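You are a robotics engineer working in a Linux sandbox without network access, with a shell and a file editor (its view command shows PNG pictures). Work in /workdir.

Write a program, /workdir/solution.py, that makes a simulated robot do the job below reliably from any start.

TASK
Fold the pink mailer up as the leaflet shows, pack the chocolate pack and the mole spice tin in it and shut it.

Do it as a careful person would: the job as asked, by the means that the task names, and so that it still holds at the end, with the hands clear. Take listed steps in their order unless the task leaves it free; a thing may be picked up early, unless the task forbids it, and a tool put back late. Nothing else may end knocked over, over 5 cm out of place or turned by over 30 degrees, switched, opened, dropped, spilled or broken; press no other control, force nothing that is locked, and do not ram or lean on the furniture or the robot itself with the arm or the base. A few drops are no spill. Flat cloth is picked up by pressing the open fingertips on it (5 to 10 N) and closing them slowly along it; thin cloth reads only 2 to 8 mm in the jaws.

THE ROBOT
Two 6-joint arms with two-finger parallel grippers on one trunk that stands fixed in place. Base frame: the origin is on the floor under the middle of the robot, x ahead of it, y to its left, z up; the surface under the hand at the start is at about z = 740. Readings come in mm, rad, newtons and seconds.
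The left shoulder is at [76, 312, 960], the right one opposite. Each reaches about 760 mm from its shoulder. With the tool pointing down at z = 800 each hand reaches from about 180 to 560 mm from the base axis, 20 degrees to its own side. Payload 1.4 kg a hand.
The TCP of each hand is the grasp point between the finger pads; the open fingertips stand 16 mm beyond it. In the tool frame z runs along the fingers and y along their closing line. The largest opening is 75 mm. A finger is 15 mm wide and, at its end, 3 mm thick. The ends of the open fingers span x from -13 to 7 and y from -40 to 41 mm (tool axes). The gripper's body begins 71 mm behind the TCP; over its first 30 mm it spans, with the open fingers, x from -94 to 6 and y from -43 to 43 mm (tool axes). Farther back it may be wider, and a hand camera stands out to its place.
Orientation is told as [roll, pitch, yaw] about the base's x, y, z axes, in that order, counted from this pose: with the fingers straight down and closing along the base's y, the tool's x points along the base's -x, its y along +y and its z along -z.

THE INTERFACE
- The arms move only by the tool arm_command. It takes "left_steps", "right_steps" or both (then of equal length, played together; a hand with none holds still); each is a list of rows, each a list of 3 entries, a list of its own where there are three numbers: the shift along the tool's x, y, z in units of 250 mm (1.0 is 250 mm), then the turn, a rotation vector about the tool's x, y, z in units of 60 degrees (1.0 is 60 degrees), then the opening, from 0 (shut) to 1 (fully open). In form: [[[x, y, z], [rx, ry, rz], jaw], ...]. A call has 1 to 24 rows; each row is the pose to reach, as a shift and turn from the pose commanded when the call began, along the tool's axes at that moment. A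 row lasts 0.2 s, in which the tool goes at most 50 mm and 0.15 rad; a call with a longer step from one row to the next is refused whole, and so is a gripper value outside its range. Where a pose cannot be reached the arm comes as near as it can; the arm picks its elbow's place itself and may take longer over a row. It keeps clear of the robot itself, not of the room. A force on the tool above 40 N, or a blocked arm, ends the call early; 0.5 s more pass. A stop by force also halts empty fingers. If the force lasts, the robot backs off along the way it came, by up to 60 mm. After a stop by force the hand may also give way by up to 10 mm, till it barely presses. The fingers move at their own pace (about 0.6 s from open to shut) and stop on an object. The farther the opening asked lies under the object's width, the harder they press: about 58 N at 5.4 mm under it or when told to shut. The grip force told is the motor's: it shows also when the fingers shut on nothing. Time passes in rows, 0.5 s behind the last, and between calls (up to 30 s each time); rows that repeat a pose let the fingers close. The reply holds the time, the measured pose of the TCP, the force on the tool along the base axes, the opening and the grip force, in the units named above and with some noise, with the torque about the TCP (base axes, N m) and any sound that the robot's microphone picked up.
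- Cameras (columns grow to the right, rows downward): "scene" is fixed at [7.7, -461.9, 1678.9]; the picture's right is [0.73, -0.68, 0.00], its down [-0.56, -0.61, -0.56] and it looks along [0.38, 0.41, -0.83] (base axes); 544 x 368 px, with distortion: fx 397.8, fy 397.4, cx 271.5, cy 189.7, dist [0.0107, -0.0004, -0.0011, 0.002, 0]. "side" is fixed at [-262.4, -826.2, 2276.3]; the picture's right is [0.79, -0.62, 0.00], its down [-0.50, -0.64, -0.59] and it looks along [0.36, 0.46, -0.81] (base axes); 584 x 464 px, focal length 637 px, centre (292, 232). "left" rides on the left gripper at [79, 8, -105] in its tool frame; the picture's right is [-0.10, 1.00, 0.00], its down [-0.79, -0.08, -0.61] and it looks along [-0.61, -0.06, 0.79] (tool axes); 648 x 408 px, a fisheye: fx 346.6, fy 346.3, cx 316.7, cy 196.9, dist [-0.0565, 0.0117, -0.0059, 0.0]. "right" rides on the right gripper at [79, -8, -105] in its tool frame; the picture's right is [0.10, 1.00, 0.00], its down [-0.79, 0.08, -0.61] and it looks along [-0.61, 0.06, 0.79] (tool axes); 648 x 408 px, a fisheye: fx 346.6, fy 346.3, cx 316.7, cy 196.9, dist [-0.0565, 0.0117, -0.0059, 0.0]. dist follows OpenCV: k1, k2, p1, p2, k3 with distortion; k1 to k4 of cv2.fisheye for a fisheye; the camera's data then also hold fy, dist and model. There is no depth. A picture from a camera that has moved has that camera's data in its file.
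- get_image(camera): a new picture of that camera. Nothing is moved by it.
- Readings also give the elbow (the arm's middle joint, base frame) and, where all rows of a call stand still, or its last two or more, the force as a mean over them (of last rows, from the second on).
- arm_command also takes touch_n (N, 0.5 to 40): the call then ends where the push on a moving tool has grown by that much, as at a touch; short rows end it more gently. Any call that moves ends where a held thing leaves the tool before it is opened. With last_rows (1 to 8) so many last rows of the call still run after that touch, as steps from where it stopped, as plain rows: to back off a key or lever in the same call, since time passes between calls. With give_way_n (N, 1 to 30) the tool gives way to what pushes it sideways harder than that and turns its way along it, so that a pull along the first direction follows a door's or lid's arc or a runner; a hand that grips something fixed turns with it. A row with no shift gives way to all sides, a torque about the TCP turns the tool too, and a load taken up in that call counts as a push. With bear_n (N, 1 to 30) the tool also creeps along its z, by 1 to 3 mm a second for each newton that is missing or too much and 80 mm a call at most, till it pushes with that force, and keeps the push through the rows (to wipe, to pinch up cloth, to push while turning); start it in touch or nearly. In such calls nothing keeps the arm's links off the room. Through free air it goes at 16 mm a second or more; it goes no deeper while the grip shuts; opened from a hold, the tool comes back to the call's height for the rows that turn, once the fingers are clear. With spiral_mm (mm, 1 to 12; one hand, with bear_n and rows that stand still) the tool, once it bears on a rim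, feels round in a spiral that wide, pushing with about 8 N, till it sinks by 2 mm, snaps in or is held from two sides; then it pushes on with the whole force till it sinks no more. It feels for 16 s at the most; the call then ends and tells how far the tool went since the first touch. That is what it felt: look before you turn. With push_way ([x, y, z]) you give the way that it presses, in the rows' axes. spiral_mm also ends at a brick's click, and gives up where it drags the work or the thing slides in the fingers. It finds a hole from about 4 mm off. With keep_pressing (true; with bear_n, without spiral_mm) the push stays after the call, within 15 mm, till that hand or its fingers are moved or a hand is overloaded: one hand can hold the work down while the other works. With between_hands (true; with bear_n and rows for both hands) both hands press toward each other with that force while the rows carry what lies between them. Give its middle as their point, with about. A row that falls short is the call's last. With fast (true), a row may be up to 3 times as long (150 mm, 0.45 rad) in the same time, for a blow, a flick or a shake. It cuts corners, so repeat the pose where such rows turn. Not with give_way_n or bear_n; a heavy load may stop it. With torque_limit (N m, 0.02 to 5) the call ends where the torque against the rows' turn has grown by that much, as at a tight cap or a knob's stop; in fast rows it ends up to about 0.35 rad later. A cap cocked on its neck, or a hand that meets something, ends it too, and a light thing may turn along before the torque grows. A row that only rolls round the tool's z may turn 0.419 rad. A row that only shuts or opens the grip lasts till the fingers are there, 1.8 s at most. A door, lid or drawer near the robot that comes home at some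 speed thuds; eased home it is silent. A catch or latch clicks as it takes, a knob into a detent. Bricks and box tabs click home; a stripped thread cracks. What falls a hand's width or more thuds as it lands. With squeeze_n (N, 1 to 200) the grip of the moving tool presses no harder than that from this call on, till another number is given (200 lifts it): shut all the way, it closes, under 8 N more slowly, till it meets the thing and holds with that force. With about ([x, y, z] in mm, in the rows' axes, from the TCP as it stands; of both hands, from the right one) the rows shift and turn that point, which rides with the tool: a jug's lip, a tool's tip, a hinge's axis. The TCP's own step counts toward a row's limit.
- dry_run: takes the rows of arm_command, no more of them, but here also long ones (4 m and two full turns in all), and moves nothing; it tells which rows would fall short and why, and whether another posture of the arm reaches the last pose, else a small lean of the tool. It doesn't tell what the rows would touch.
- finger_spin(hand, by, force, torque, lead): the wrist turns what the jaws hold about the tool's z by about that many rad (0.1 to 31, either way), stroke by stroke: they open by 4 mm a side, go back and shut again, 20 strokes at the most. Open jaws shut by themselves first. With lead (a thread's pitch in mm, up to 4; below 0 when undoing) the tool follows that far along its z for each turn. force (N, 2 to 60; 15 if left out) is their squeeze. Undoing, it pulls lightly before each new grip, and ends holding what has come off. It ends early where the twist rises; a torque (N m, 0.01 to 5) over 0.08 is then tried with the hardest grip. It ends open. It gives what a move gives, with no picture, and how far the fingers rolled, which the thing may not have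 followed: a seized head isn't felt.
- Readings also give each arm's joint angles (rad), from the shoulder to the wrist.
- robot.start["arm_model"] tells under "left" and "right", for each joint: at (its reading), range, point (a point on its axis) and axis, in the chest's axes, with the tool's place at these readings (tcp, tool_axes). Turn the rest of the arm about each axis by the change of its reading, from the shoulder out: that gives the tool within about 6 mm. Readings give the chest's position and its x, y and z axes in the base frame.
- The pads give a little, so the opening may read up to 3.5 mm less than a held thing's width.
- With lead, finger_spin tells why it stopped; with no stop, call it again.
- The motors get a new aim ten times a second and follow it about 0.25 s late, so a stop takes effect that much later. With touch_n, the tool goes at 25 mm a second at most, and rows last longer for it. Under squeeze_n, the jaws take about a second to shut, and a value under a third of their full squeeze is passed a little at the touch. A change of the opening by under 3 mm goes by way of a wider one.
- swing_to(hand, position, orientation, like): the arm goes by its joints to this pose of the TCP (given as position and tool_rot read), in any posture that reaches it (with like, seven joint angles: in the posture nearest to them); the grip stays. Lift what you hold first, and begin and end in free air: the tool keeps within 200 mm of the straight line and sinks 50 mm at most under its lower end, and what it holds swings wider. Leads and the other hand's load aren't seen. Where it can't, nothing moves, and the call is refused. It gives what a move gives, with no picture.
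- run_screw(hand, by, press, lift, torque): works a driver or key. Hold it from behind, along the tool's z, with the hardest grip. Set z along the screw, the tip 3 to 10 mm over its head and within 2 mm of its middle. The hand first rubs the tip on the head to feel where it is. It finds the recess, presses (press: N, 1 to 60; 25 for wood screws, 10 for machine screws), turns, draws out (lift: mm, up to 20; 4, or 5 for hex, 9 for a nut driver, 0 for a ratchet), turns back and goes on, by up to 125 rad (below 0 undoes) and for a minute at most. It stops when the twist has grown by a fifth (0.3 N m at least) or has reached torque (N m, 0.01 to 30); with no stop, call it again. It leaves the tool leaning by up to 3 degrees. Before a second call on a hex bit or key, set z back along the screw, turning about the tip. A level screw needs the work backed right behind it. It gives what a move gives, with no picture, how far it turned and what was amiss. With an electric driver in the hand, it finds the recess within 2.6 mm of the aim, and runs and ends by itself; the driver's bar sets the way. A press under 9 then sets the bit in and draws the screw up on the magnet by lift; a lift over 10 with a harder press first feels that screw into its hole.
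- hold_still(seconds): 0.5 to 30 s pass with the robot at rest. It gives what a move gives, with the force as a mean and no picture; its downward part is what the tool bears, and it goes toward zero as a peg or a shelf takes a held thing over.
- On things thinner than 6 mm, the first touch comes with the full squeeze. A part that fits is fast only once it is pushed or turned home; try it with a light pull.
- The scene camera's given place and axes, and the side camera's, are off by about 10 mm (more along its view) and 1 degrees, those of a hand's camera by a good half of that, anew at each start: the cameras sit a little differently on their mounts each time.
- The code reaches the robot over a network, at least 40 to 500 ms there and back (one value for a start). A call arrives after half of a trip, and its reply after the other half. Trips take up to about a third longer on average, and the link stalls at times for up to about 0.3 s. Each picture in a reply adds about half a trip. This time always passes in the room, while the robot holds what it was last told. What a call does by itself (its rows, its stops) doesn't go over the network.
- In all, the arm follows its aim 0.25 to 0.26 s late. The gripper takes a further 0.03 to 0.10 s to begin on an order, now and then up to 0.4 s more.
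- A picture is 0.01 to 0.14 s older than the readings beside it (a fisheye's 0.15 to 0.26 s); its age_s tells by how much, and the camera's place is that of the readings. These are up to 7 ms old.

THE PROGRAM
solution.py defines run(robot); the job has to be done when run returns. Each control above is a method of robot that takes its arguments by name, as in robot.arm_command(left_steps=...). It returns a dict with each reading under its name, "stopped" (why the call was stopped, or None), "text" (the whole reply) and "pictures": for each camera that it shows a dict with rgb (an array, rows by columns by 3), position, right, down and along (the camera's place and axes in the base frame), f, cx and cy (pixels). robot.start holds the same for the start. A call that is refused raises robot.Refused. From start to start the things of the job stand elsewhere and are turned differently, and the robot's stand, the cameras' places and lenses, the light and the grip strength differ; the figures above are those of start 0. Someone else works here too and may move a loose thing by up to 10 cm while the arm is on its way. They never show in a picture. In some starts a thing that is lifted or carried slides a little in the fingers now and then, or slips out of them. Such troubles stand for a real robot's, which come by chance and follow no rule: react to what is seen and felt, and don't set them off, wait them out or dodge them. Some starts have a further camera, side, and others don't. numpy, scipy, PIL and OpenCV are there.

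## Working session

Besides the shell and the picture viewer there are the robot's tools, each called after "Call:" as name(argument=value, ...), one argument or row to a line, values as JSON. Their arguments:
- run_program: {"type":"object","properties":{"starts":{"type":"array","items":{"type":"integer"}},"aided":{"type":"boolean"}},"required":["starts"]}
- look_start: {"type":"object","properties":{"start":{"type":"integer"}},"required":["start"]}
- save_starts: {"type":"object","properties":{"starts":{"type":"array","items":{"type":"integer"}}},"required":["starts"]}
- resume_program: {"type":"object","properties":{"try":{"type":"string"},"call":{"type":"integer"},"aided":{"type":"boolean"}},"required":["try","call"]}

Start 0 reads:
t: 0.0
left_position: [325.2, 532.0, 952.4]
left_tool_rot: [0.009, -0.002, 0.004]
left_wrist_force: [-0.4, -0.1, 0.0]
left_wrist_torque: [-0.01, 0.04, 0.01]
left_opening: 75.3
left_gripper_force: 0.1
left_joint angles: [-0.641, 0.442, 0.0, 1.393, 1.3, 1.576, -0.637]
left_elbow: [166.8, 380.6, 1199.7]
right_position: [331.3, -520.1, 952.7]
right_tool_rot: [-0.012, -0.002, -0.004]
right_wrist_force: [0.3, -0.4, -0.7]
right_wrist_torque: [-0.04, 0.0, 0.01]
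right_opening: 75.0
right_gripper_force: 0.0
right_joint angles: [-0.606, 0.431, 0.0, 1.405, 1.297, 1.58, -0.602]
right_elbow: [164.1, -376.8, 1201.4]
chest position: [-0.1, -0.0, 960.0]
chest axes: [[1.0, 0.0, 0.0], [0.0, 1.0, 0.0], [0.0, 0.0, 1.0]]
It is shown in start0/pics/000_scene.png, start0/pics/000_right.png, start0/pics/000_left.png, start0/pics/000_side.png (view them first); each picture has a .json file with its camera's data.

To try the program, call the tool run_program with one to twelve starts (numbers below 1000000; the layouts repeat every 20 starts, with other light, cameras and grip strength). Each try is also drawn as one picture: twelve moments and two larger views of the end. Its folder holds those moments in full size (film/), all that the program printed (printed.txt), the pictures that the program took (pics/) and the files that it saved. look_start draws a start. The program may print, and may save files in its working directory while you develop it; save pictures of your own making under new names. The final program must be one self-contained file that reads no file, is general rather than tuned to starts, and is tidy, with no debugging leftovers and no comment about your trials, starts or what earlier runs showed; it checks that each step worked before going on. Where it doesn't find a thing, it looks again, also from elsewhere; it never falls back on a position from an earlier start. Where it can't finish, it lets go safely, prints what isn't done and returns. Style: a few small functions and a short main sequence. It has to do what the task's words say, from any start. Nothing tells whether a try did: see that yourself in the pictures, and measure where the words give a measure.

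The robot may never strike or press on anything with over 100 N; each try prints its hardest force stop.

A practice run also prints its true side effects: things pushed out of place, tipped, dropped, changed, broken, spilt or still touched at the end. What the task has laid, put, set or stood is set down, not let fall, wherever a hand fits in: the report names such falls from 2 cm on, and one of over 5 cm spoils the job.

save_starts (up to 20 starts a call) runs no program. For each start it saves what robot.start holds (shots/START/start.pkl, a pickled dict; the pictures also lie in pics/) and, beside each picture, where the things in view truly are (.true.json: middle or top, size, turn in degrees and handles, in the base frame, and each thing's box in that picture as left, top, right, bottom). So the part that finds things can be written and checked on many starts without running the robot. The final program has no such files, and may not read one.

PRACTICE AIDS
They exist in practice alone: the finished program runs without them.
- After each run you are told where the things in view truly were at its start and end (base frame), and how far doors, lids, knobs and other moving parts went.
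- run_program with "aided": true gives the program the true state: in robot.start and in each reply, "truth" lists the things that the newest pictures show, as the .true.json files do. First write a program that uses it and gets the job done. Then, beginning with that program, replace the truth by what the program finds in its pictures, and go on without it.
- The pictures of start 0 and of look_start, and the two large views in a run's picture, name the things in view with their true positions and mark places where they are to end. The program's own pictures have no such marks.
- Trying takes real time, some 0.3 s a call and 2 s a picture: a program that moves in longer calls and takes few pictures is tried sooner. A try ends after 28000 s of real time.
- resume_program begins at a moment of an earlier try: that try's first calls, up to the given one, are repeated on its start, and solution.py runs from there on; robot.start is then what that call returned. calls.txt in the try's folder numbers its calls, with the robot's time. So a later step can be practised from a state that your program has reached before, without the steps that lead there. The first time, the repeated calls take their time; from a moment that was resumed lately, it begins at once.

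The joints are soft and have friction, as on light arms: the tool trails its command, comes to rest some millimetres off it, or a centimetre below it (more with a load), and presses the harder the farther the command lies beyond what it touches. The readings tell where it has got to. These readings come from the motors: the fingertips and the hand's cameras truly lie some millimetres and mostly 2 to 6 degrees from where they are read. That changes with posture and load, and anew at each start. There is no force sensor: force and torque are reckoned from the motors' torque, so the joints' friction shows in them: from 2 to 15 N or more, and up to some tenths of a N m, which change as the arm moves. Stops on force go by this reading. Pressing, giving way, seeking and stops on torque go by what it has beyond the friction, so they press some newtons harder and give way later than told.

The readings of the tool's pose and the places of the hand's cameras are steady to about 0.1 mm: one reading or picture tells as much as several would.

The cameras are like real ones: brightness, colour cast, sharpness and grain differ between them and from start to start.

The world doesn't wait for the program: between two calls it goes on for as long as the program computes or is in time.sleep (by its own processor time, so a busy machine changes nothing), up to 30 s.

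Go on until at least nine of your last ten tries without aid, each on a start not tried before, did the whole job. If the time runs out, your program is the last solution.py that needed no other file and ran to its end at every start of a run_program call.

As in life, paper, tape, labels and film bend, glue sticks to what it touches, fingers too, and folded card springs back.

```bash
cd /workdir; ls -laR . | head -50; cat start0/pics/*.json; nproc; free -g; python3 -V
```

```text
.:
total 16
drwxr-xr-x  4 agent agent 4096 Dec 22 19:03 .
drwxr-xr-x 22 root  root  4096 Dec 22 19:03 ..
drwxr-xr-x  2 agent agent 4096 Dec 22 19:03 pics
drwxr-xr-x  3 agent agent 4096 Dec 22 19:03 start0

./pics:
total 8
drwxr-xr-x 2 agent agent 4096 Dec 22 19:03 .
drwxr-xr-x 4 agent agent 4096 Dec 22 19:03 ..

./start0:
total 12
drwxr-xr-x 3 agent agent 4096 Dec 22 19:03 .
drwxr-xr-x 4 agent agent 4096 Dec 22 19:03 ..
drwxr-xr-x 2 agent agent 4096 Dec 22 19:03 pics

./start0/pics:
total 1352
drwxr-xr-x 2 agent agent   4096 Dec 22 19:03 .
drwxr-xr-x 3 agent agent   4096 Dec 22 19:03 ..
-rw-r--r-- 1 agent agent    266 Jan  1  1970 000_left.json
-rw-r--r-- 1 agent agent 323588 Jan  1  1970 000_left.png
-rw-r--r-- 1 agent agent    272 Jan  1  1970 000_right.json
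-rw-r--r-- 1 agent agent 350472 Jan  1  1970 000_right.png
-rw-r--r-- 1 agent agent    272 Jan  1  1970 000_scene.json
-rw-r--r-- 1 agent agent 288302 Jan  1  1970 000_scene.png
-rw-r--r-- 1 agent agent    196 Jan  1  1970 000_side.json
-rw-r--r-- 1 agent agent 388755 Jan  1  1970 000_side.png
{"position": [246.2, 539.2, 1056.7], "right": [0.0946, 0.9954, 0.0097], "down": [0.7859, -0.0806, 0.613], "along": [0.611, -0.0504, -0.79], "f": 346.6, "cx": 316.7, "cy": 196.9, "fy": 346.3, "dist": [-0.0565, 0.0117, -0.0059, 0.0], "model": "fisheye", "age_s": 0.21}{"position": [251.9, -526.3, 1058.7], "right": [-0.0933, 0.9956, -0.0108], "down": [0.7866, 0.0803, 0.6122], "along": [0.6104, 0.0486, -0.7906], "f": 346.6, "cx": 316.7, "cy": 196.9, "fy": 346.3, "dist": [-0.0565, 0.0117, -0.0059, 0.0], "model": "fisheye", "age_s": 0.198}{"position": [7.7, -461.9, 1678.9], "right": [0.7319, -0.6814, 0.0], "down": [-0.5633, -0.6051, -0.5627], "along": [0.3834, 0.4119, -0.8267], "f": 397.8, "cx": 271.5, "cy": 189.7, "fy": 397.4, "dist": [0.0107, -0.0004, -0.0011, 0.002, 0], "model": "radial", "age_s": 0.03}{"position": [-262.4, -826.2, 2276.3], "right": [0.7873, -0.6165, 0.0], "down": [-0.498, -0.636, -0.5894], "along": [0.3634, 0.4641, -0.8078], "f": 637.4, "cx": 292.0, "cy": 232.0, "age_s": 0.046}2
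               total        used        free      shared  buff/cache   available
Mem:               3           0           3           0           0           3
Swap:              0           0           0
Python 3.13.15
```

View /workdir/start0/pics/000_scene.png

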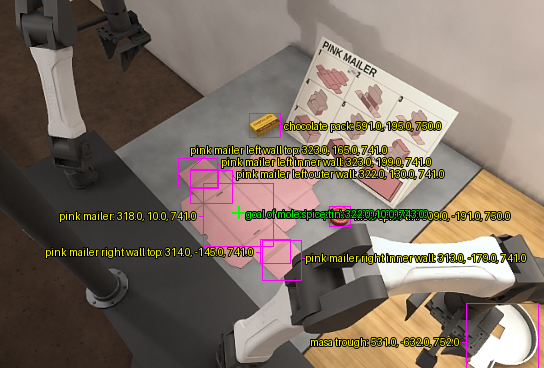

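View /workdir/start0/pics/000_right.png

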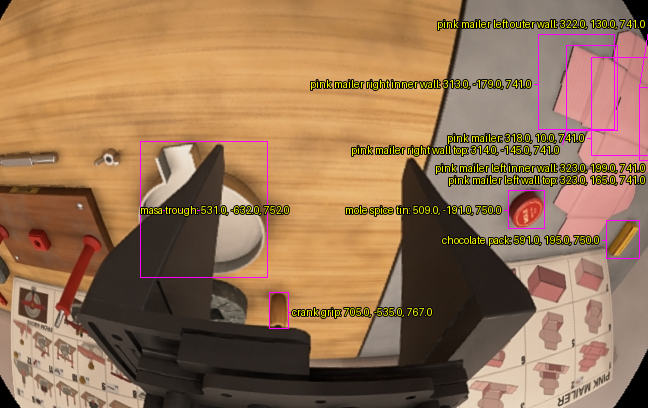

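View /workdir/start0/pics/000_left.png

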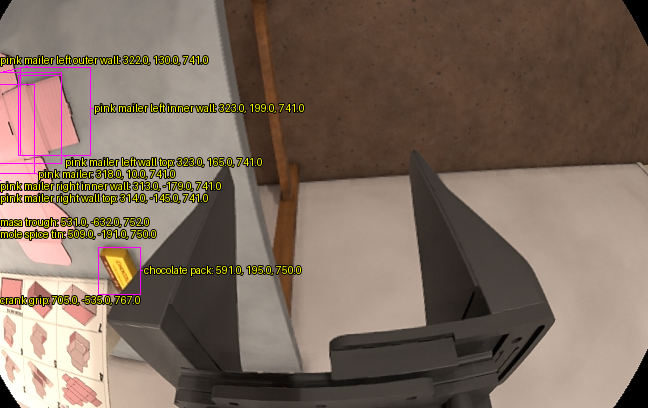

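View /workdir/start0/pics/000_side.png

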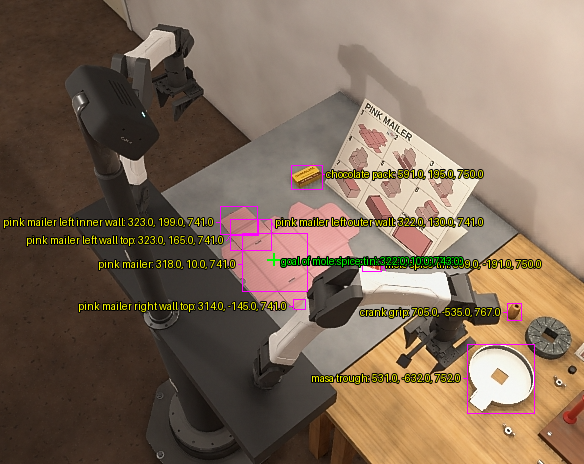

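Call:
save_starts(
  starts=[0,1,2,3,4,5,6,7,8,9,10,11,12,13,14,15,16,17,18,19],
)

```text
shots/0: start.pkl, pics/000_scene.true.json, pics/000_right.true.json, pics/000_left.true.json, pics/000_side.true.json
shots/1: start.pkl, pics/000_scene.true.json, pics/000_right.true.json, pics/000_left.true.json, pics/000_side.true.json
shots/2: start.pkl, pics/000_scene.true.json, pics/000_right.true.json, pics/000_left.true.json, pics/000_side.true.json
shots/3: start.pkl, pics/000_scene.true.json, pics/000_right.true.json, pics/000_left.true.json, pics/000_side.true.json
shots/4: start.pkl, pics/000_scene.true.json, pics/000_right.true.json, pics/000_left.true.json, pics/000_side.true.json
shots/5: start.pkl, pics/000_scene.true.json, pics/000_right.true.json, pics/000_left.true.json, pics/000_side.true.json
shots/6: start.pkl, pics/000_scene.true.json, pics/000_right.true.json, pics/000_left.true.json, pics/000_side.true.json
shots/7: start.pkl, pics/000_scene.true.json, pics/000_right.true.json, pics/000_left.true.json, pics/000_side.true.json
shots/8: start.pkl, pics/000_scene.true.json, pics/000_right.true.json, pics/000_left.true.json, pics/000_side.true.json
shots/9: start.pkl, pics/000_scene.true.json, pics/000_right.true.json, pics/000_left.true.json, pics/000_side.true.json
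shots/10: start.pkl, pics/000_scene.true.json, pics/000_right.true.json, pics/000_left.true.json, pics/000_side.true.json
shots/11: start.pkl, pics/000_scene.true.json, pics/000_right.true.json, pics/000_left.true.json, pics/000_side.true.json
shots/12: start.pkl, pics/000_scene.true.json, pics/000_right.true.json, pics/000_left.true.json, pics/000_side.true.json
shots/13: start.pkl, pics/000_scene.true.json, pics/000_right.true.json, pics/000_left.true.json, pics/000_side.true.json
shots/14: start.pkl, pics/000_scene.true.json, pics/000_right.true.json, pics/000_left.true.json, pics/000_side.true.json
shots/15: start.pkl, pics/000_scene.true.json, pics/000_right.true.json, pics/000_left.true.json, pics/000_side.true.json
shots/16: start.pkl, pics/000_scene.true.json, pics/000_right.true.json, pics/000_left.true.json, pics/000_side.true.json
shots/17: start.pkl, pics/000_scene.true.json, pics/000_right.true.json, pics/000_left.true.json, pics/000_side.true.json
shots/18: start.pkl, pics/000_scene.true.json, pics/000_right.true.json, pics/000_left.true.json, pics/000_side.true.json
shots/19: start.pkl, pics/000_scene.true.json, pics/000_right.true.json, pics/000_left.true.json, pics/000_side.true.json
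```

```bash
cd /workdir; ls -R shots/0 shots/1; cat shots/0/pics/000_scene.true.json; echo; python3 -c "
import pickle
d=pickle.load(open('shots/0/start.pkl','rb'))
for k,v in d.items():
    if k=='pictures':
        for c,p in v.items(): print(c,{a:(b if a!='rgb' else b.shape) for a,b in p.items()})
    else: print(k,repr(v))
"
```

```text
shots/0:
pics
start.pkl

shots/0/pics:
000_left.json
000_left.png
000_left.true.json
000_right.json
000_right.png
000_right.true.json
000_scene.json
000_scene.png
000_scene.true.json
000_side.json
000_side.png
000_side.true.json

shots/1:
pics
start.pkl

shots/1/pics:
000_left.json
000_left.png
000_left.true.json
000_right.json
000_right.png
000_right.true.json
000_scene.json
000_scene.png
000_scene.true.json
000_side.json
000_side.png
000_side.true.json
{"time_s": 0.0, "things": [{"name": "pink mailer", "centre": [318.0, 10.0, 741.0], "size": [176.0, 103.0, 3.0], "yaw": -92.0, "tilt": 0, "foot_top_z": [740.0, 743.0], "box": [203, 183, 273, 246]}, {"name": "chocolate pack", "centre": [591.0, 195.0, 750.0], "size": [85.0, 48.0, 20.0], "yaw": -7.0, "tilt": 0, "foot_top_z": [740.0, 760.0], "box": [249, 113, 280, 137]}, {"name": "pink mailer inside", "top": [322.0, 10.0, 743.0], "size": [132.0, 76.0], "yaw": -92.0}, {"name": "mole spice tin", "centre": [509.0, -191.0, 750.0], "size": [55.0, 55.0, 20.0], "yaw": -144.0, "tilt": 0, "foot_top_z": [740.0, 760.0], "box": [329, 206, 350, 226]}, {"name": "masa trough", "centre": [531.0, -632.0, 752.0], "size": [158.0, 187.0, 24.0], "yaw": -82.0, "tilt": 0, "foot_top_z": [740.0, 764.0], "box": [466, 303, 538, 376]}, {"name": "pink mailer left inner wall", "centre": [323.0, 199.0, 741.0], "handles": [[324.0, 222.0, 741.0]], "moves": "turns", "axis": [1.0, -0.03, 0.0], "pivot": [323.0, 168.0, 741.0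], "now": -0.0, "shut_open": [90.0, 0.0], "box": [178, 158, 217, 187]}, {"name": "pink mailer right inner wall", "centre": [313.0, -179.0, 741.0], "handles": [[312.0, -202.0, 741.0]], "moves": "turns", "axis": [-1.0, 0.03, 0.0], "pivot": [314.0, -148.0, 741.0], "now": -0.0, "shut_open": [90.0, 0.0], "box": [262, 240, 301, 280]}, {"name": "crank grip", "centre": [705.0, -535.0, 767.0], "size": [26.0, 26.0, 55.0], "yaw": -90.0, "tilt": 0, "foot_top_z": [740.0, 795.0]}, {"name": "pink mailer left wall top", "centre": [323.0, 165.0, 741.0], "moves": "turns", "axis": [1.0, -0.03, 0.0], "pivot": [322.0, 161.0, 741.0], "now": -0.0, "shut_open": [90.0, 0.0], "box": [190, 169, 218, 188]}, {"name": "pink mailer right wall top", "centre": [314.0, -145.0, 741.0], "moves": "turns", "axis": [-1.0, 0.03, 0.0], "pivot": [314.0, -141.0, 741.0], "now": -0.0, "shut_open": [90.0, 0.0], "box": [260, 239, 290, 263]}, {"name": "pink mailer left outer wall", "centre": [322.0, 130.0, 741.0], "moves": "turns", "axis": [1.0, -0.03, 0.0], "pivot": [321.0, 98.0, 741.0], "now": -0.0, "shut_open": [90.0, 0.0], "box": [190, 170, 232, 203]}]}
stopped None
text 't: 0.0\nleft_position: [325.2, 532.0, 952.4]\nleft_tool_rot: [0.009, -0.002, 0.004]\nleft_wrist_force: [-0.4, -0.1, 0.0]\nleft_wrist_torque: [-0.01, 0.04, 0.01]\nleft_opening: 75.3\nleft_gripper_force: 0.1\nleft_joint angles: [-0.641, 0.442, 0.0, 1.393, 1.3, 1.576, -0.637]\nleft_elbow: [166.8, 380.6, 1199.7]\nright_position: [331.3, -520.1, 952.7]\nright_tool_rot: [-0.012, -0.002, -0.004]\nright_wrist_force: [0.3, -0.4, -0.7]\nright_wrist_torque: [-0.04, 0.0, 0.01]\nright_opening: 75.0\nright_gripper_force: 0.0\nright_joint angles: [-0.606, 0.431, 0.0, 1.405, 1.297, 1.58, -0.602]\nright_elbow: [164.1, -376.8, 1201.4]\nchest position: [-0.1, -0.0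, 960.0]\nchest axes: [[1.0, 0.0, 0.0], [0.0, 1.0, 0.0], [0.0, 0.0, 1.0]]'
t 0.0
left_position [325.2, 532.0, 952.4]
left_tool_rot [0.009, -0.002, 0.004]
left_wrist_force [-0.4, -0.1, 0.0]
left_wrist_torque [-0.01, 0.04, 0.01]
left_opening 75.3
left_gripper_force 0.1
left_joint angles [-0.641, 0.442, 0.0, 1.393, 1.3, 1.576, -0.637]
left_elbow [166.8, 380.6, 1199.7]
right_position [331.3, -520.1, 952.7]
right_tool_rot [-0.012, -0.002, -0.004]
right_wrist_force [0.3, -0.4, -0.7]
right_wrist_torque [-0.04, 0.0, 0.01]
right_opening 75.0
right_gripper_force 0.0
right_joint angles [-0.606, 0.431, 0.0, 1.405, 1.297, 1.58, -0.602]
right_elbow [164.1, -376.8, 1201.4]
chest position [-0.1, -0.0, 960.0]
chest axes [[1.0, 0.0, 0.0], [0.0, 1.0, 0.0], [0.0, 0.0, 1.0]]
scene {'position': array([   7.7, -461.9, 1678.9]), 'right': array([ 0.7319, -0.6814,  0.    ]), 'down': array([-0.5633, -0.6051, -0.5627]), 'along': array([ 0.3834,  0.4119, -0.8267]), 'f': 397.8, 'cx': 271.5, 'cy': 189.7, 'fy': 397.4, 'dist': array([ 0.0107, -0.0004, -0.0011,  0.002 ,  0.    ]), 'model': 'radial', 'age_s': 0.03, 'rgb': (368, 544, 3)}
right {'position': array([ 251.9, -526.3, 1058.7]), 'right': array([-0.0933,  0.9956, -0.0108]), 'down': array([0.7866, 0.0803, 0.6122]), 'along': array([ 0.6104,  0.0486, -0.7906]), 'f': 346.6, 'cx': 316.7, 'cy': 196.9, 'fy': 346.3, 'dist': array([-0.0565,  0.0117, -0.0059,  0.    ]), 'model': 'fisheye', 'age_s': 0.198, 'rgb': (408, 648, 3)}
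left {'position': array([ 246.2,  539.2, 1056.7]), 'right': array([0.0946, 0.9954, 0.0097]), 'down': array([ 0.7859, -0.0806,  0.613 ]), 'along': array([ 0.611 , -0.0504, -0.79  ]), 'f': 346.6, 'cx': 316.7, 'cy': 196.9, 'fy': 346.3, 'dist': array([-0.0565,  0.0117, -0.0059,  0.    ]), 'model': 'fisheye', 'age_s': 0.21, 'rgb': (408, 648, 3)}
side {'position': array([-262.4, -826.2, 2276.3]), 'right': array([ 0.7873, -0.6165,  0.    ]), 'down': array([-0.498 , -0.636 , -0.5894]), 'along': array([ 0.3634,  0.4641, -0.8078]), 'f': 637.4, 'cx': 292.0, 'cy': 232.0, 'age_s': 0.046, 'rgb': (464, 584, 3)}
arm_model {'left': {'at': [-0.64141, 0.44122, 0.0, 1.3933, 1.30027, 1.57621, -0.63792], 'range': [[-2.58309, 3.01942], [-1.53589, 2.05949], [0.0, 0.0], [0.03491, 3.05433], [-1.53589, 1.53589], [0.03491, 3.10669], [-2.05949, 2.05949]], 'point': [[60.0, 300.0, -40.9], [76.0, 311.9, 0.0], [76.0, 311.9, 0.0], [166.4, 379.4, 238.7], [368.4, 530.3, 232.7], [400.5, 554.2, 159.0], [368.9, 530.9, 123.5]], 'axis': [[0.0, 0.0, -1.0], [-0.5983, 0.8013, 0.0], [0.0, 0.0, 0.0], [-0.5983, 0.8013, 0.0], [-0.5983, 0.8013, 0.0], [0.8013, 0.5983, 0.0066], [-0.0021, -0.0083, 1.0]], 'slides': [False, False, False, False, False, False, False], 'tcp': [325.2, 531.8, -7.6], 'tool_axes': [[-1.0, -0.0035, -0.0021], [-0.0035, 1.0, 0.0083], [0.0021, 0.0083, -1.0]]}, 'right': {'at': [-0.60633, 0.43197, 0.0, 1.40551, 1.29626, 1.57987, -0.60231], 'range': [[-2.58309, 3.01942], [-1.53589, 2.05949], [0.0, 0.0], [0.03491, 3.05433], [-1.53589, 1.53589], [0.03491, 3.10669], [-2.05949, 2.05949]], 'point': [[60.0, -300.0, -40.9], [76.4, -311.4, 0.0], [76.4, -311.4, 0.0], [167.3, -374.4, 239.8], [374.5, -518.1, 233.1], [407.4, -540.9, 159.4], [375.0, -518.8, 123.8]], 'axis': [[0.0, 0.0, 1.0], [0.5699, 0.8217, 0.0], [0.0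, 0.0, 0.0], [0.5699, 0.8217, 0.0], [0.5699, 0.8217, 0.0], [-0.8217, 0.5699, -0.0079], [0.0013, -0.012, -0.9999]], 'slides': [False, False, False, False, False, False, False], 'tcp': [331.1, -520.2, -7.3], 'tool_axes': [[-1.0, 0.0041, -0.0013], [0.0041, 0.9999, -0.012], [0.0013, -0.012, -0.9999]]}}
```

```bash
cd /workdir; python3 -c "
import json,glob
for s in range(20):
    th={}
    for f in glob.glob(f'shots/{s}/pics/*.true.json'):
        for t in json.load(open(f))['things']: th[t['name']]=t
    print(s, len(glob.glob(f'shots/{s}/pics/*.true.json')))
    for n,t in th.items():
        if 'wall' in n and s>0: continue
        print('   ',n,t.get('centre',t.get('top')),t.get('size'),t.get('yaw'), t.get('pivot'), t.get('foot_top_z'))
"
python3 -c "
from PIL import Image
import pickle
ims=[]
W=Image.new('RGB',(544*4,368*5))
for s in range(20):
    d=pickle.load(open(f'/workdir/shots/{s}/start.pkl','rb'))
    im=Image.fromarray(d['pictures']['scene']['rgb']); print(im.size,d['pictures']['scene']['position'],d['left_position'],d['right_position'],d['chest position'])
    W.paste(im,(544*(s%4),368*(s//4)))
W.save('/workdir/pics/all_scene.png')
d=pickle.load(open(f'/workdir/shots/0/start.pkl','rb'))
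Image.fromarray(d['pictures']['scene']['rgb']).crop((150,20,480,300)).resize((1320,1120),Image.LANCZOS).save('/workdir/pics/a.png')
"
```

```text
0 4
    pink mailer [318.0, 10.0, 741.0] [176.0, 103.0, 3.0] -92.0 None [740.0, 743.0]
    chocolate pack [591.0, 195.0, 750.0] [85.0, 48.0, 20.0] -7.0 None [740.0, 760.0]
    pink mailer inside [322.0, 10.0, 743.0] [132.0, 76.0] -92.0 None None
    mole spice tin [509.0, -191.0, 750.0] [55.0, 55.0, 20.0] -144.0 None [740.0, 760.0]
    masa trough [531.0, -632.0, 752.0] [158.0, 187.0, 24.0] -82.0 None [740.0, 764.0]
    pink mailer left inner wall [323.0, 199.0, 741.0] None None [323.0, 168.0, 741.0] None
    pink mailer right inner wall [313.0, -179.0, 741.0] None None [314.0, -148.0, 741.0] None
    crank grip [705.0, -535.0, 767.0] [26.0, 26.0, 55.0] -90.0 None [740.0, 795.0]
    pink mailer left wall top [323.0, 165.0, 741.0] None None [322.0, 161.0, 741.0] None
    pink mailer right wall top [314.0, -145.0, 741.0] None None [314.0, -141.0, 741.0] None
    pink mailer left outer wall [322.0, 130.0, 741.0] None None [321.0, 98.0, 741.0] None
1 4
    pink mailer [354.0, 82.0, 741.0] [176.0, 103.0, 3.0] -93.0 None [740.0, 743.0]
    chocolate pack [542.0, 261.0, 750.0] [85.0, 48.0, 20.0] -45.0 None [740.0, 760.0]
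    pink mailer inside [358.0, 82.0, 743.0] [132.0, 76.0] -93.0 None None
    mole spice tin [488.0, -272.0, 750.0] [55.0, 55.0, 20.0] 60.0 None [740.0, 760.0]
    pink mailer right front ear [266.0, -21.0, 741.0] None None [266.0, 2.0, 741.0] None
    pink mailer right back ear [429.0, -30.0, 741.0] None None [433.0, -8.0, 741.0] None
    pink mailer right lid wing [512.0, -27.0, 741.0] None None [512.0, -4.0, 741.0] None
    pink mailer lid [518.0, 72.0, 741.0] None None [468.0, 75.0, 741.0] None
    pink mailer left front ear [279.0, 194.0, 741.0] None None [275.0, 172.0, 741.0] None
2 4
    pink mailer [336.0, 191.0, 741.0] [176.0, 103.0, 3.0] -114.0 None [740.0, 743.0]
    chocolate pack [547.0, 422.0, 750.0] [85.0, 48.0, 20.0] -157.0 None [740.0, 760.0]
    pink mailer inside [340.0, 189.0, 743.0] [132.0, 76.0] -114.0 None None
    mole spice tin [462.0, -102.0, 750.0] [55.0, 55.0, 20.0] -119.0 None [740.0, 760.0]
    pink mailer left front ear [307.0, 323.0, 741.0] None None [295.0, 303.0, 741.0] None
    pink mailer left back ear [455.0, 255.0, 741.0] None None [448.0, 234.0, 741.0] None
    pink mailer right front ear [218.0, 127.0, 741.0] None None [225.0, 148.0, 741.0] None
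    pink mailer left lid wing [527.0, 214.0, 741.0] None None [516.0, 194.0, 741.0] None
    pink mailer lid [486.0, 123.0, 741.0] None None [441.0, 144.0, 741.0] None
3 4
    pink mailer [392.0, -38.0, 741.0] [176.0, 103.0, 3.0] -129.0 None [740.0, 743.0]
    chocolate pack [357.0, 235.0, 750.0] [85.0, 48.0, 20.0] 42.0 None [740.0, 760.0]
    pink mailer inside [396.0, -41.0, 743.0] [132.0, 76.0] -129.0 None None
    mole spice tin [637.0, -273.0, 750.0] [55.0, 55.0, 20.0] -164.0 None [740.0, 760.0]
    pink mailer right lid wing [457.0, -220.0, 741.0] None None [470.0, -201.0, 741.0] None
    pink mailer right back ear [388.0, -173.0, 741.0] None None [404.0, -157.0, 741.0] None
4 4
    pink mailer [348.0, -1.0, 741.0] [176.0, 103.0, 3.0] -100.0 None [740.0, 743.0]
    chocolate pack [493.0, 284.0, 750.0] [85.0, 48.0, 20.0] 46.0 None [740.0, 760.0]
    pink mailer inside [352.0, -2.0, 743.0] [132.0, 76.0] -100.0 None None
    mole spice tin [489.0, -240.0, 750.0] [55.0, 55.0, 20.0] -161.0 None [740.0, 760.0]
    pink mailer right back ear [411.0, -120.0, 741.0] None None [417.0, -98.0, 741.0] None
    pink mailer right front ear [250.0, -93.0, 741.0] None None [252.0, -71.0, 741.0] None
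    pink mailer right lid wing [494.0, -127.0, 741.0] None None [496.0, -104.0, 741.0] None
    pink mailer lid [511.0, -28.0, 741.0] None None [461.0, -20.0, 741.0] None
    pink mailer tuck flap [587.0, -41.0, 741.0] None None [560.0, -36.0, 741.0] None
    pink mailer left back ear [447.0, 92.0, 741.0] None None [445.0, 69.0, 741.0] None
5 4
    pink mailer [377.0, 174.0, 741.0] [176.0, 103.0, 3.0] -125.0 None [740.0, 743.0]
    chocolate pack [672.0, 305.0, 750.0] [85.0, 48.0, 20.0] 140.0 None [740.0, 760.0]
    pink mailer inside [380.0, 172.0, 743.0] [132.0, 76.0] -125.0 None None
    mole spice tin [556.0, -166.0, 750.0] [55.0, 55.0, 20.0] 67.0 None [740.0, 760.0]
    pink mailer left front ear [372.0, 309.0, 741.0] None None [357.0, 292.0, 741.0] None
    pink mailer right front ear [248.0, 133.0, 741.0] None None [260.0, 153.0, 741.0] None
    pink mailer left back ear [505.0, 216.0, 741.0] None None [494.0, 196.0, 741.0] None
    masa trough [581.0, -582.0, 752.0] [158.0, 187.0, 24.0] -82.0 None [740.0, 764.0]
    pink mailer right back ear [382.0, 39.0, 741.0] None None [397.0, 57.0, 741.0] None
6 4
    pink mailer [286.0, 159.0, 741.0] [176.0, 103.0, 3.0] -81.0 None [740.0, 743.0]
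    chocolate pack [521.0, 312.0, 750.0] [85.0, 48.0, 20.0] -81.0 None [740.0, 760.0]
    pink mailer inside [290.0, 159.0, 743.0] [132.0, 76.0] -81.0 None None
    mole spice tin [430.0, -193.0, 750.0] [55.0, 55.0, 20.0] 107.0 None [740.0, 760.0]
    pink mailer right front ear [222.0, 40.0, 742.0] None None [217.0, 62.0, 741.0] None
    pink mailer right back ear [383.0, 65.0, 741.0] None None [382.0, 88.0, 741.0] None
    pink mailer left back ear [350.0, 277.0, 741.0] None None [356.0, 255.0, 741.0] None
    pink mailer left front ear [189.0, 252.0, 741.0] None None [190.0, 230.0, 741.0] None
7 4
    pink mailer [296.0, 87.0, 741.0] [176.0, 103.0, 3.0] -78.0 None [740.0, 743.0]
    chocolate pack [460.0, 300.0, 750.0] [85.0, 48.0, 20.0] 25.0 None [740.0, 760.0]
    pink mailer inside [300.0, 87.0, 743.0] [132.0, 76.0] -78.0 None None
    mole spice tin [625.0, -255.0, 750.0] [55.0, 55.0, 20.0] -150.0 None [740.0, 760.0]
    pink mailer left back ear [354.0, 208.0, 741.0] None None [361.0, 187.0, 741.0] None
    pink mailer left lid wing [437.0, 218.0, 741.0] None None [440.0, 195.0, 741.0] None
    pink mailer lid [457.0, 120.0, 741.0] None None [408.0, 110.0, 741.0] None
    pink mailer left front ear [194.0, 176.0, 741.0] None None [197.0, 153.0, 741.0] None
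    pink mailer tuck flap [533.0, 135.0, 741.0] None None [505.0, 130.0, 741.0] None
    pink mailer right back ear [397.0, -2.0, 741.0] None None [395.0, 20.0, 741.0] None
    pink mailer right lid wing [477.0, 21.0, 741.0] None None [471.0, 44.0, 741.0] None
8 4
    pink mailer [275.0, 62.0, 741.0] [176.0, 103.0, 3.0] -75.0 None [740.0, 743.0]
    chocolate pack [454.0, 324.0, 750.0] [85.0, 48.0, 20.0] -133.0 None [740.0, 760.0]
    pink mailer inside [279.0, 63.0, 743.0] [132.0, 76.0] -75.0 None None
    mole spice tin [499.0, -179.0, 750.0] [55.0, 55.0, 20.0] 165.0 None [740.0, 760.0]
    pink mailer right front ear [225.0, -63.0, 741.0] None None [217.0, -42.0, 741.0] None
    pink mailer right back ear [382.0, -20.0, 741.0] None None [378.0, 2.0, 741.0] None
    pink mailer right lid wing [460.0, 9.0, 741.0] None None [453.0, 30.0, 741.0] None
    pink mailer left front ear [169.0, 145.0, 741.0] None None [172.0, 122.0, 741.0] None
    pink mailer lid [434.0, 105.0, 741.0] None None [386.0, 92.0, 741.0] None
    pink mailer left back ear [326.0, 187.0, 741.0] None None [334.0, 166.0, 741.0] None
9 4
    pink mailer [298.0, -34.0, 741.0] [176.0, 103.0, 3.0] -62.0 None [740.0, 743.0]
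    chocolate pack [520.0, 227.0, 750.0] [85.0, 48.0, 20.0] -29.0 None [740.0, 760.0]
    pink mailer inside [301.0, -32.0, 743.0] [132.0, 76.0] -62.0 None None
    mole spice tin [571.0, -192.0, 750.0] [55.0, 55.0, 20.0] -75.0 None [740.0, 760.0]
    pink mailer right front ear [276.0, -167.0, 741.0] None None [263.0, -148.0, 741.0] None
    masa trough [531.0, -632.0, 752.0] [158.0, 187.0, 24.0] -82.0 None [740.0, 764.0]
    pink mailer left lid wing [396.0, 131.0, 741.0] None None [405.0, 110.0, 741.0] None
10 4
    pink mailer [401.0, 97.0, 741.0] [176.0, 103.0, 3.0] -104.0 None [740.0, 743.0]
    chocolate pack [565.0, 362.0, 750.0] [85.0, 48.0, 20.0] 110.0 None [740.0, 760.0]
    pink mailer inside [405.0, 96.0, 743.0] [132.0, 76.0] -104.0 None None
    mole spice tin [466.0, -138.0, 750.0] [55.0, 55.0, 20.0] -64.0 None [740.0, 760.0]
    masa trough [631.0, -582.0, 752.0] [158.0, 187.0, 24.0] -82.0 None [740.0, 764.0]
    pink mailer left front ear [348.0, 221.0, 741.0] None None [340.0, 199.0, 741.0] None
11 4
    pink mailer [322.0, 80.0, 741.0] [176.0, 103.0, 3.0] -65.0 None [740.0, 743.0]
    chocolate pack [463.0, 318.0, 750.0] [85.0, 48.0, 20.0] -155.0 None [740.0, 760.0]
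    pink mailer inside [325.0, 81.0, 743.0] [132.0, 76.0] -65.0 None None
    mole spice tin [417.0, -225.0, 750.0] [55.0, 55.0, 20.0] 126.0 None [740.0, 760.0]
    pink mailer right front ear [293.0, -52.0, 741.0] None None [282.0, -33.0, 741.0] None
    pink mailer right back ear [441.0, 17.0, 741.0] None None [434.0, 38.0, 741.0] None
    pink mailer left front ear [202.0, 142.0, 741.0] None None [210.0, 121.0, 741.0] None
    pink mailer right lid wing [513.0, 59.0, 741.0] None None [502.0, 79.0, 741.0] None
    pink mailer left back ear [350.0, 212.0, 741.0] None None [362.0, 192.0, 741.0] None
12 4
    pink mailer [298.0, 223.0, 741.0] [176.0, 103.0, 3.0] -63.0 None [740.0, 743.0]
    chocolate pack [496.0, 452.0, 750.0] [85.0, 48.0, 20.0] 172.0 None [740.0, 760.0]
    pink mailer inside [302.0, 225.0, 743.0] [132.0, 76.0] -63.0 None None
    mole spice tin [416.0, -69.0, 750.0] [55.0, 55.0, 20.0] 97.0 None [740.0, 760.0]
    pink mailer right front ear [274.0, 91.0, 741.0] None None [261.0, 110.0, 741.0] None
    pink mailer left front ear [177.0, 283.0, 741.0] None None [186.0, 262.0, 741.0] None
    pink mailer left back ear [323.0, 356.0, 741.0] None None [335.0, 337.0, 741.0] None
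    pink mailer left lid wing [401.0, 386.0, 741.0] None None [410.0, 365.0, 741.0] None
13 4
    pink mailer [328.0, -140.0, 741.0] [176.0, 103.0, 3.0] -74.0 None [740.0, 743.0]
    chocolate pack [453.0, 203.0, 750.0] [85.0, 48.0, 20.0] 58.0 None [740.0, 760.0]
    pink mailer inside [331.0, -139.0, 743.0] [132.0, 76.0] -74.0 None None
    mole spice tin [558.0, -345.0, 750.0] [55.0, 55.0, 20.0] -70.0 None [740.0, 760.0]
    pink mailer right front ear [279.0, -266.0, 741.0] None None [270.0, -245.0, 741.0] None
    pink mailer right back ear [436.0, -221.0, 741.0] None None [431.0, -199.0, 741.0] None
    pink mailer right lid wing [513.0, -191.0, 741.0] None None [505.0, -170.0, 741.0] None
    pink mailer lid [486.0, -95.0, 741.0] None None [438.0, -109.0, 741.0] None
    pink mailer left front ear [220.0, -59.0, 741.0] None None [224.0, -82.0, 741.0] None
    pink mailer left back ear [377.0, -15.0, 741.0] None None [385.0, -36.0, 741.0] None
14 4
    pink mailer [340.0, 68.0, 741.0] [176.0, 103.0, 3.0] -91.0 None [740.0, 743.0]
    chocolate pack [599.0, 174.0, 750.0] [85.0, 48.0, 20.0] -7.0 None [740.0, 760.0]
    pink mailer inside [344.0, 68.0, 743.0] [132.0, 76.0] -91.0 None None
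    mole spice tin [492.0, -245.0, 750.0] [55.0, 55.0, 20.0] 40.0 None [740.0, 760.0]
    masa trough [581.0, -682.0, 752.0] [158.0, 187.0, 24.0] -82.0 None [740.0, 764.0]
    pink mailer left front ear [261.0, 177.0, 741.0] None None [258.0, 154.0, 741.0] None
    pink mailer left back ear [424.0, 174.0, 741.0] None None [425.0, 151.0, 741.0] None
15 4
    pink mailer [270.0, -3.0, 741.0] [176.0, 103.0, 3.0] -54.0 None [740.0, 743.0]
    chocolate pack [471.0, 317.0, 750.0] [85.0, 48.0, 20.0] 20.0 None [740.0, 760.0]
    pink mailer inside [274.0, -1.0, 743.0] [132.0, 76.0] -54.0 None None
    mole spice tin [342.0, -289.0, 750.0] [55.0, 55.0, 20.0] -33.0 None [740.0, 760.0]
    pink mailer left back ear [272.0, 132.0, 741.0] None None [288.0, 115.0, 741.0] None
    pink mailer left lid wing [344.0, 175.0, 741.0] None None [356.0, 155.0, 741.0] None
    pink mailer lid [403.0, 94.0, 741.0] None None [363.0, 65.0, 741.0] None
    pink mailer tuck flap [466.0, 140.0, 741.0] None None [443.0, 124.0, 741.0] None
    pink mailer right front ear [268.0, -138.0, 741.0] None None [253.0, -121.0, 741.0] None
    pink mailer right lid wing [462.0, 14.0, 741.0] None None [447.0, 31.0, 741.0] None
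16 4
    pink mailer [317.0, 11.0, 741.0] [176.0, 103.0, 3.0] -82.0 None [740.0, 743.0]
    chocolate pack [565.0, 230.0, 750.0] [85.0, 48.0, 20.0] 110.0 None [740.0, 760.0]
    pink mailer inside [321.0, 11.0, 743.0] [132.0, 76.0] -82.0 None None
    mole spice tin [509.0, -176.0, 750.0] [55.0, 55.0, 20.0] 52.0 None [740.0, 760.0]
    masa trough [581.0, -682.0, 752.0] [158.0, 187.0, 24.0] -82.0 None [740.0, 764.0]
    pink mailer left back ear [383.0, 129.0, 741.0] None None [388.0, 107.0, 741.0] None
    pink mailer left front ear [221.0, 106.0, 741.0] None None [222.0, 83.0, 741.0] None
17 4
    pink mailer [377.0, 90.0, 741.0] [176.0, 103.0, 3.0] -78.0 None [740.0, 743.0]
    chocolate pack [558.0, 370.0, 750.0] [85.0, 48.0, 20.0] -118.0 None [740.0, 760.0]
    pink mailer inside [381.0, 91.0, 743.0] [132.0, 76.0] -78.0 None None
    mole spice tin [464.0, -211.0, 750.0] [55.0, 55.0, 20.0] 14.0 None [740.0, 760.0]
    masa trough [581.0, -582.0, 752.0] [158.0, 187.0, 24.0] -82.0 None [740.0, 764.0]
    crank grip [755.0, -485.0, 767.0] [26.0, 26.0, 55.0] -90.0 None [740.0, 795.0]
18 4
    pink mailer [309.0, 75.0, 741.0] [176.0, 103.0, 3.0] -103.0 None [740.0, 743.0]
    chocolate pack [464.0, 222.0, 750.0] [85.0, 48.0, 20.0] -88.0 None [740.0, 760.0]
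    pink mailer inside [313.0, 74.0, 743.0] [132.0, 76.0] -103.0 None None
    mole spice tin [475.0, -247.0, 750.0] [55.0, 55.0, 20.0] -95.0 None [740.0, 760.0]
    pink mailer right back ear [365.0, -48.0, 741.0] None None [372.0, -26.0, 741.0] None
    pink mailer left back ear [412.0, 162.0, 741.0] None None [409.0, 140.0, 741.0] None
    pink mailer left front ear [253.0, 198.0, 741.0] None None [246.0, 177.0, 741.0] None
    pink mailer right lid wing [447.0, -59.0, 741.0] None None [451.0, -36.0, 741.0] None
    pink mailer right front ear [205.0, -11.0, 741.0] None None [208.0, 11.0, 741.0] None
19 4
    pink mailer [359.0, 41.0, 741.0] [176.0, 103.0, 3.0] -100.0 None [740.0, 743.0]
    chocolate pack [512.0, 325.0, 750.0] [85.0, 48.0, 20.0] 13.0 None [740.0, 760.0]
    pink mailer inside [363.0, 40.0, 743.0] [132.0, 76.0] -100.0 None None
    mole spice tin [571.0, -147.0, 750.0] [55.0, 55.0, 20.0] -39.0 None [740.0, 760.0]
    masa trough [581.0, -582.0, 752.0] [158.0, 187.0, 24.0] -82.0 None [740.0, 764.0]
    pink mailer left front ear [297.0, 161.0, 741.0] None None [291.0, 139.0, 741.0] None
    pink mailer right back ear [421.0, -79.0, 741.0] None None [427.0, -57.0, 741.0] None
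    pink mailer right front ear [260.0, -51.0, 741.0] None None [262.0, -28.0, 741.0] None
(544, 368) [   7.7 -461.9 1678.9] [325.2, 532.0, 952.4] [331.3, -520.1, 952.7] [-0.1, -0.0, 960.0]
(544, 368) [ 768.3  633.7 1551.1] [242.0, 483.5, 997.6] [312.4, -117.3, 952.3] [0.1, 0.2, 960.0]
(544, 368) [  41.5 -369.2 1607.7] [289.7, 355.4, 951.7] [309.4, -369.0, 949.5] [0.1, 0.0, 960.1]
(544, 368) [ 229.2 -656.5 1575.7] [343.6, 506.1, 951.2] [248.9, -476.1, 974.5] [-0.0, 0.1, 960.0]
(544, 368) [ -31.9  780.3 1336.1] [324.5, 532.2, 952.8] [360.9, -159.9, 952.1] [-0.0, 0.2, 959.9]
(544, 368) [ 724.4 -637.9 1499. ] [312.3, 242.5, 993.2] [377.9, -444.0, 949.9] [0.1, 0.3, 960.0]
(544, 368) [ 104.1  630.4 1515.3] [298.0, 258.3, 1014.4] [270.0, -30.0, 977.2] [-0.1, -0.1, 959.9]
(544, 368) [ 303.1  645.4 1431.7] [342.2, 194.6, 952.3] [281.2, -428.0, 982.0] [-0.0, -0.0, 959.9]
(544, 368) [ 756.1  927.  1837.2] [282.0, 570.7, 953.2] [271.3, -31.4, 982.5] [-0.0, -0.0, 960.0]
(544, 368) [ 580.1 -699.9 1471.3] [334.2, 515.4, 953.8] [256.3, -469.7, 978.2] [-0.1, 0.1, 959.9]
(544, 368) [   1.9 -359.7 1687.8] [270.4, 584.5, 953.2] [370.2, -458.2, 951.5] [0.1, -0.1, 960.2]
(544, 368) [ 284.1 -618.3 1379.9] [283.8, 570.4, 953.4] [268.6, -56.7, 983.6] [0.1, 0.1, 960.1]
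(544, 368) [ 1.4000e+00 -3.8500e+02  1.8446e+03] [236.7, 347.4, 951.5] [268.8, 47.9, 952.4] [0.0, 0.1, 959.9]
(544, 368) [ 728.  -421.2 1636.7] [296.1, 401.5, 973.3] [327.6, -312.5, 1019.2] [0.0, -0.1, 960.1]
(544, 368) [ 649.7 -806.9 1384.8] [248.5, 471.6, 1016.5] [341.4, -507.8, 952.8] [0.3, -0.1, 959.9]
(544, 368) [ 675.1 -618.3 1361.1] [312.1, 119.4, 952.0] [296.7, -153.8, 1010.3] [-0.1, -0.1, 960.0]
(544, 368) [ 385.5 -638.7 1644.3] [254.1, 472.1, 988.6] [336.5, -512.7, 952.6] [-0.1, -0.0, 960.0]
(544, 368) [ 470.4  839.8 1512.7] [278.7, 573.5, 952.1] [365.5, -467.0, 950.0] [-0.1, -0.1, 960.0]
(544, 368) [ 243.6  557.7 1494.8] [347.9, 185.5, 952.2] [324.9, -77.2, 952.0] [-0.0, -0.1, 960.0]
(544, 368) [  45.  -642.9 1946.4] [236.0, 486.9, 975.1] [282.1, -434.9, 950.9] [-0.0, 0.0, 960.1]
```

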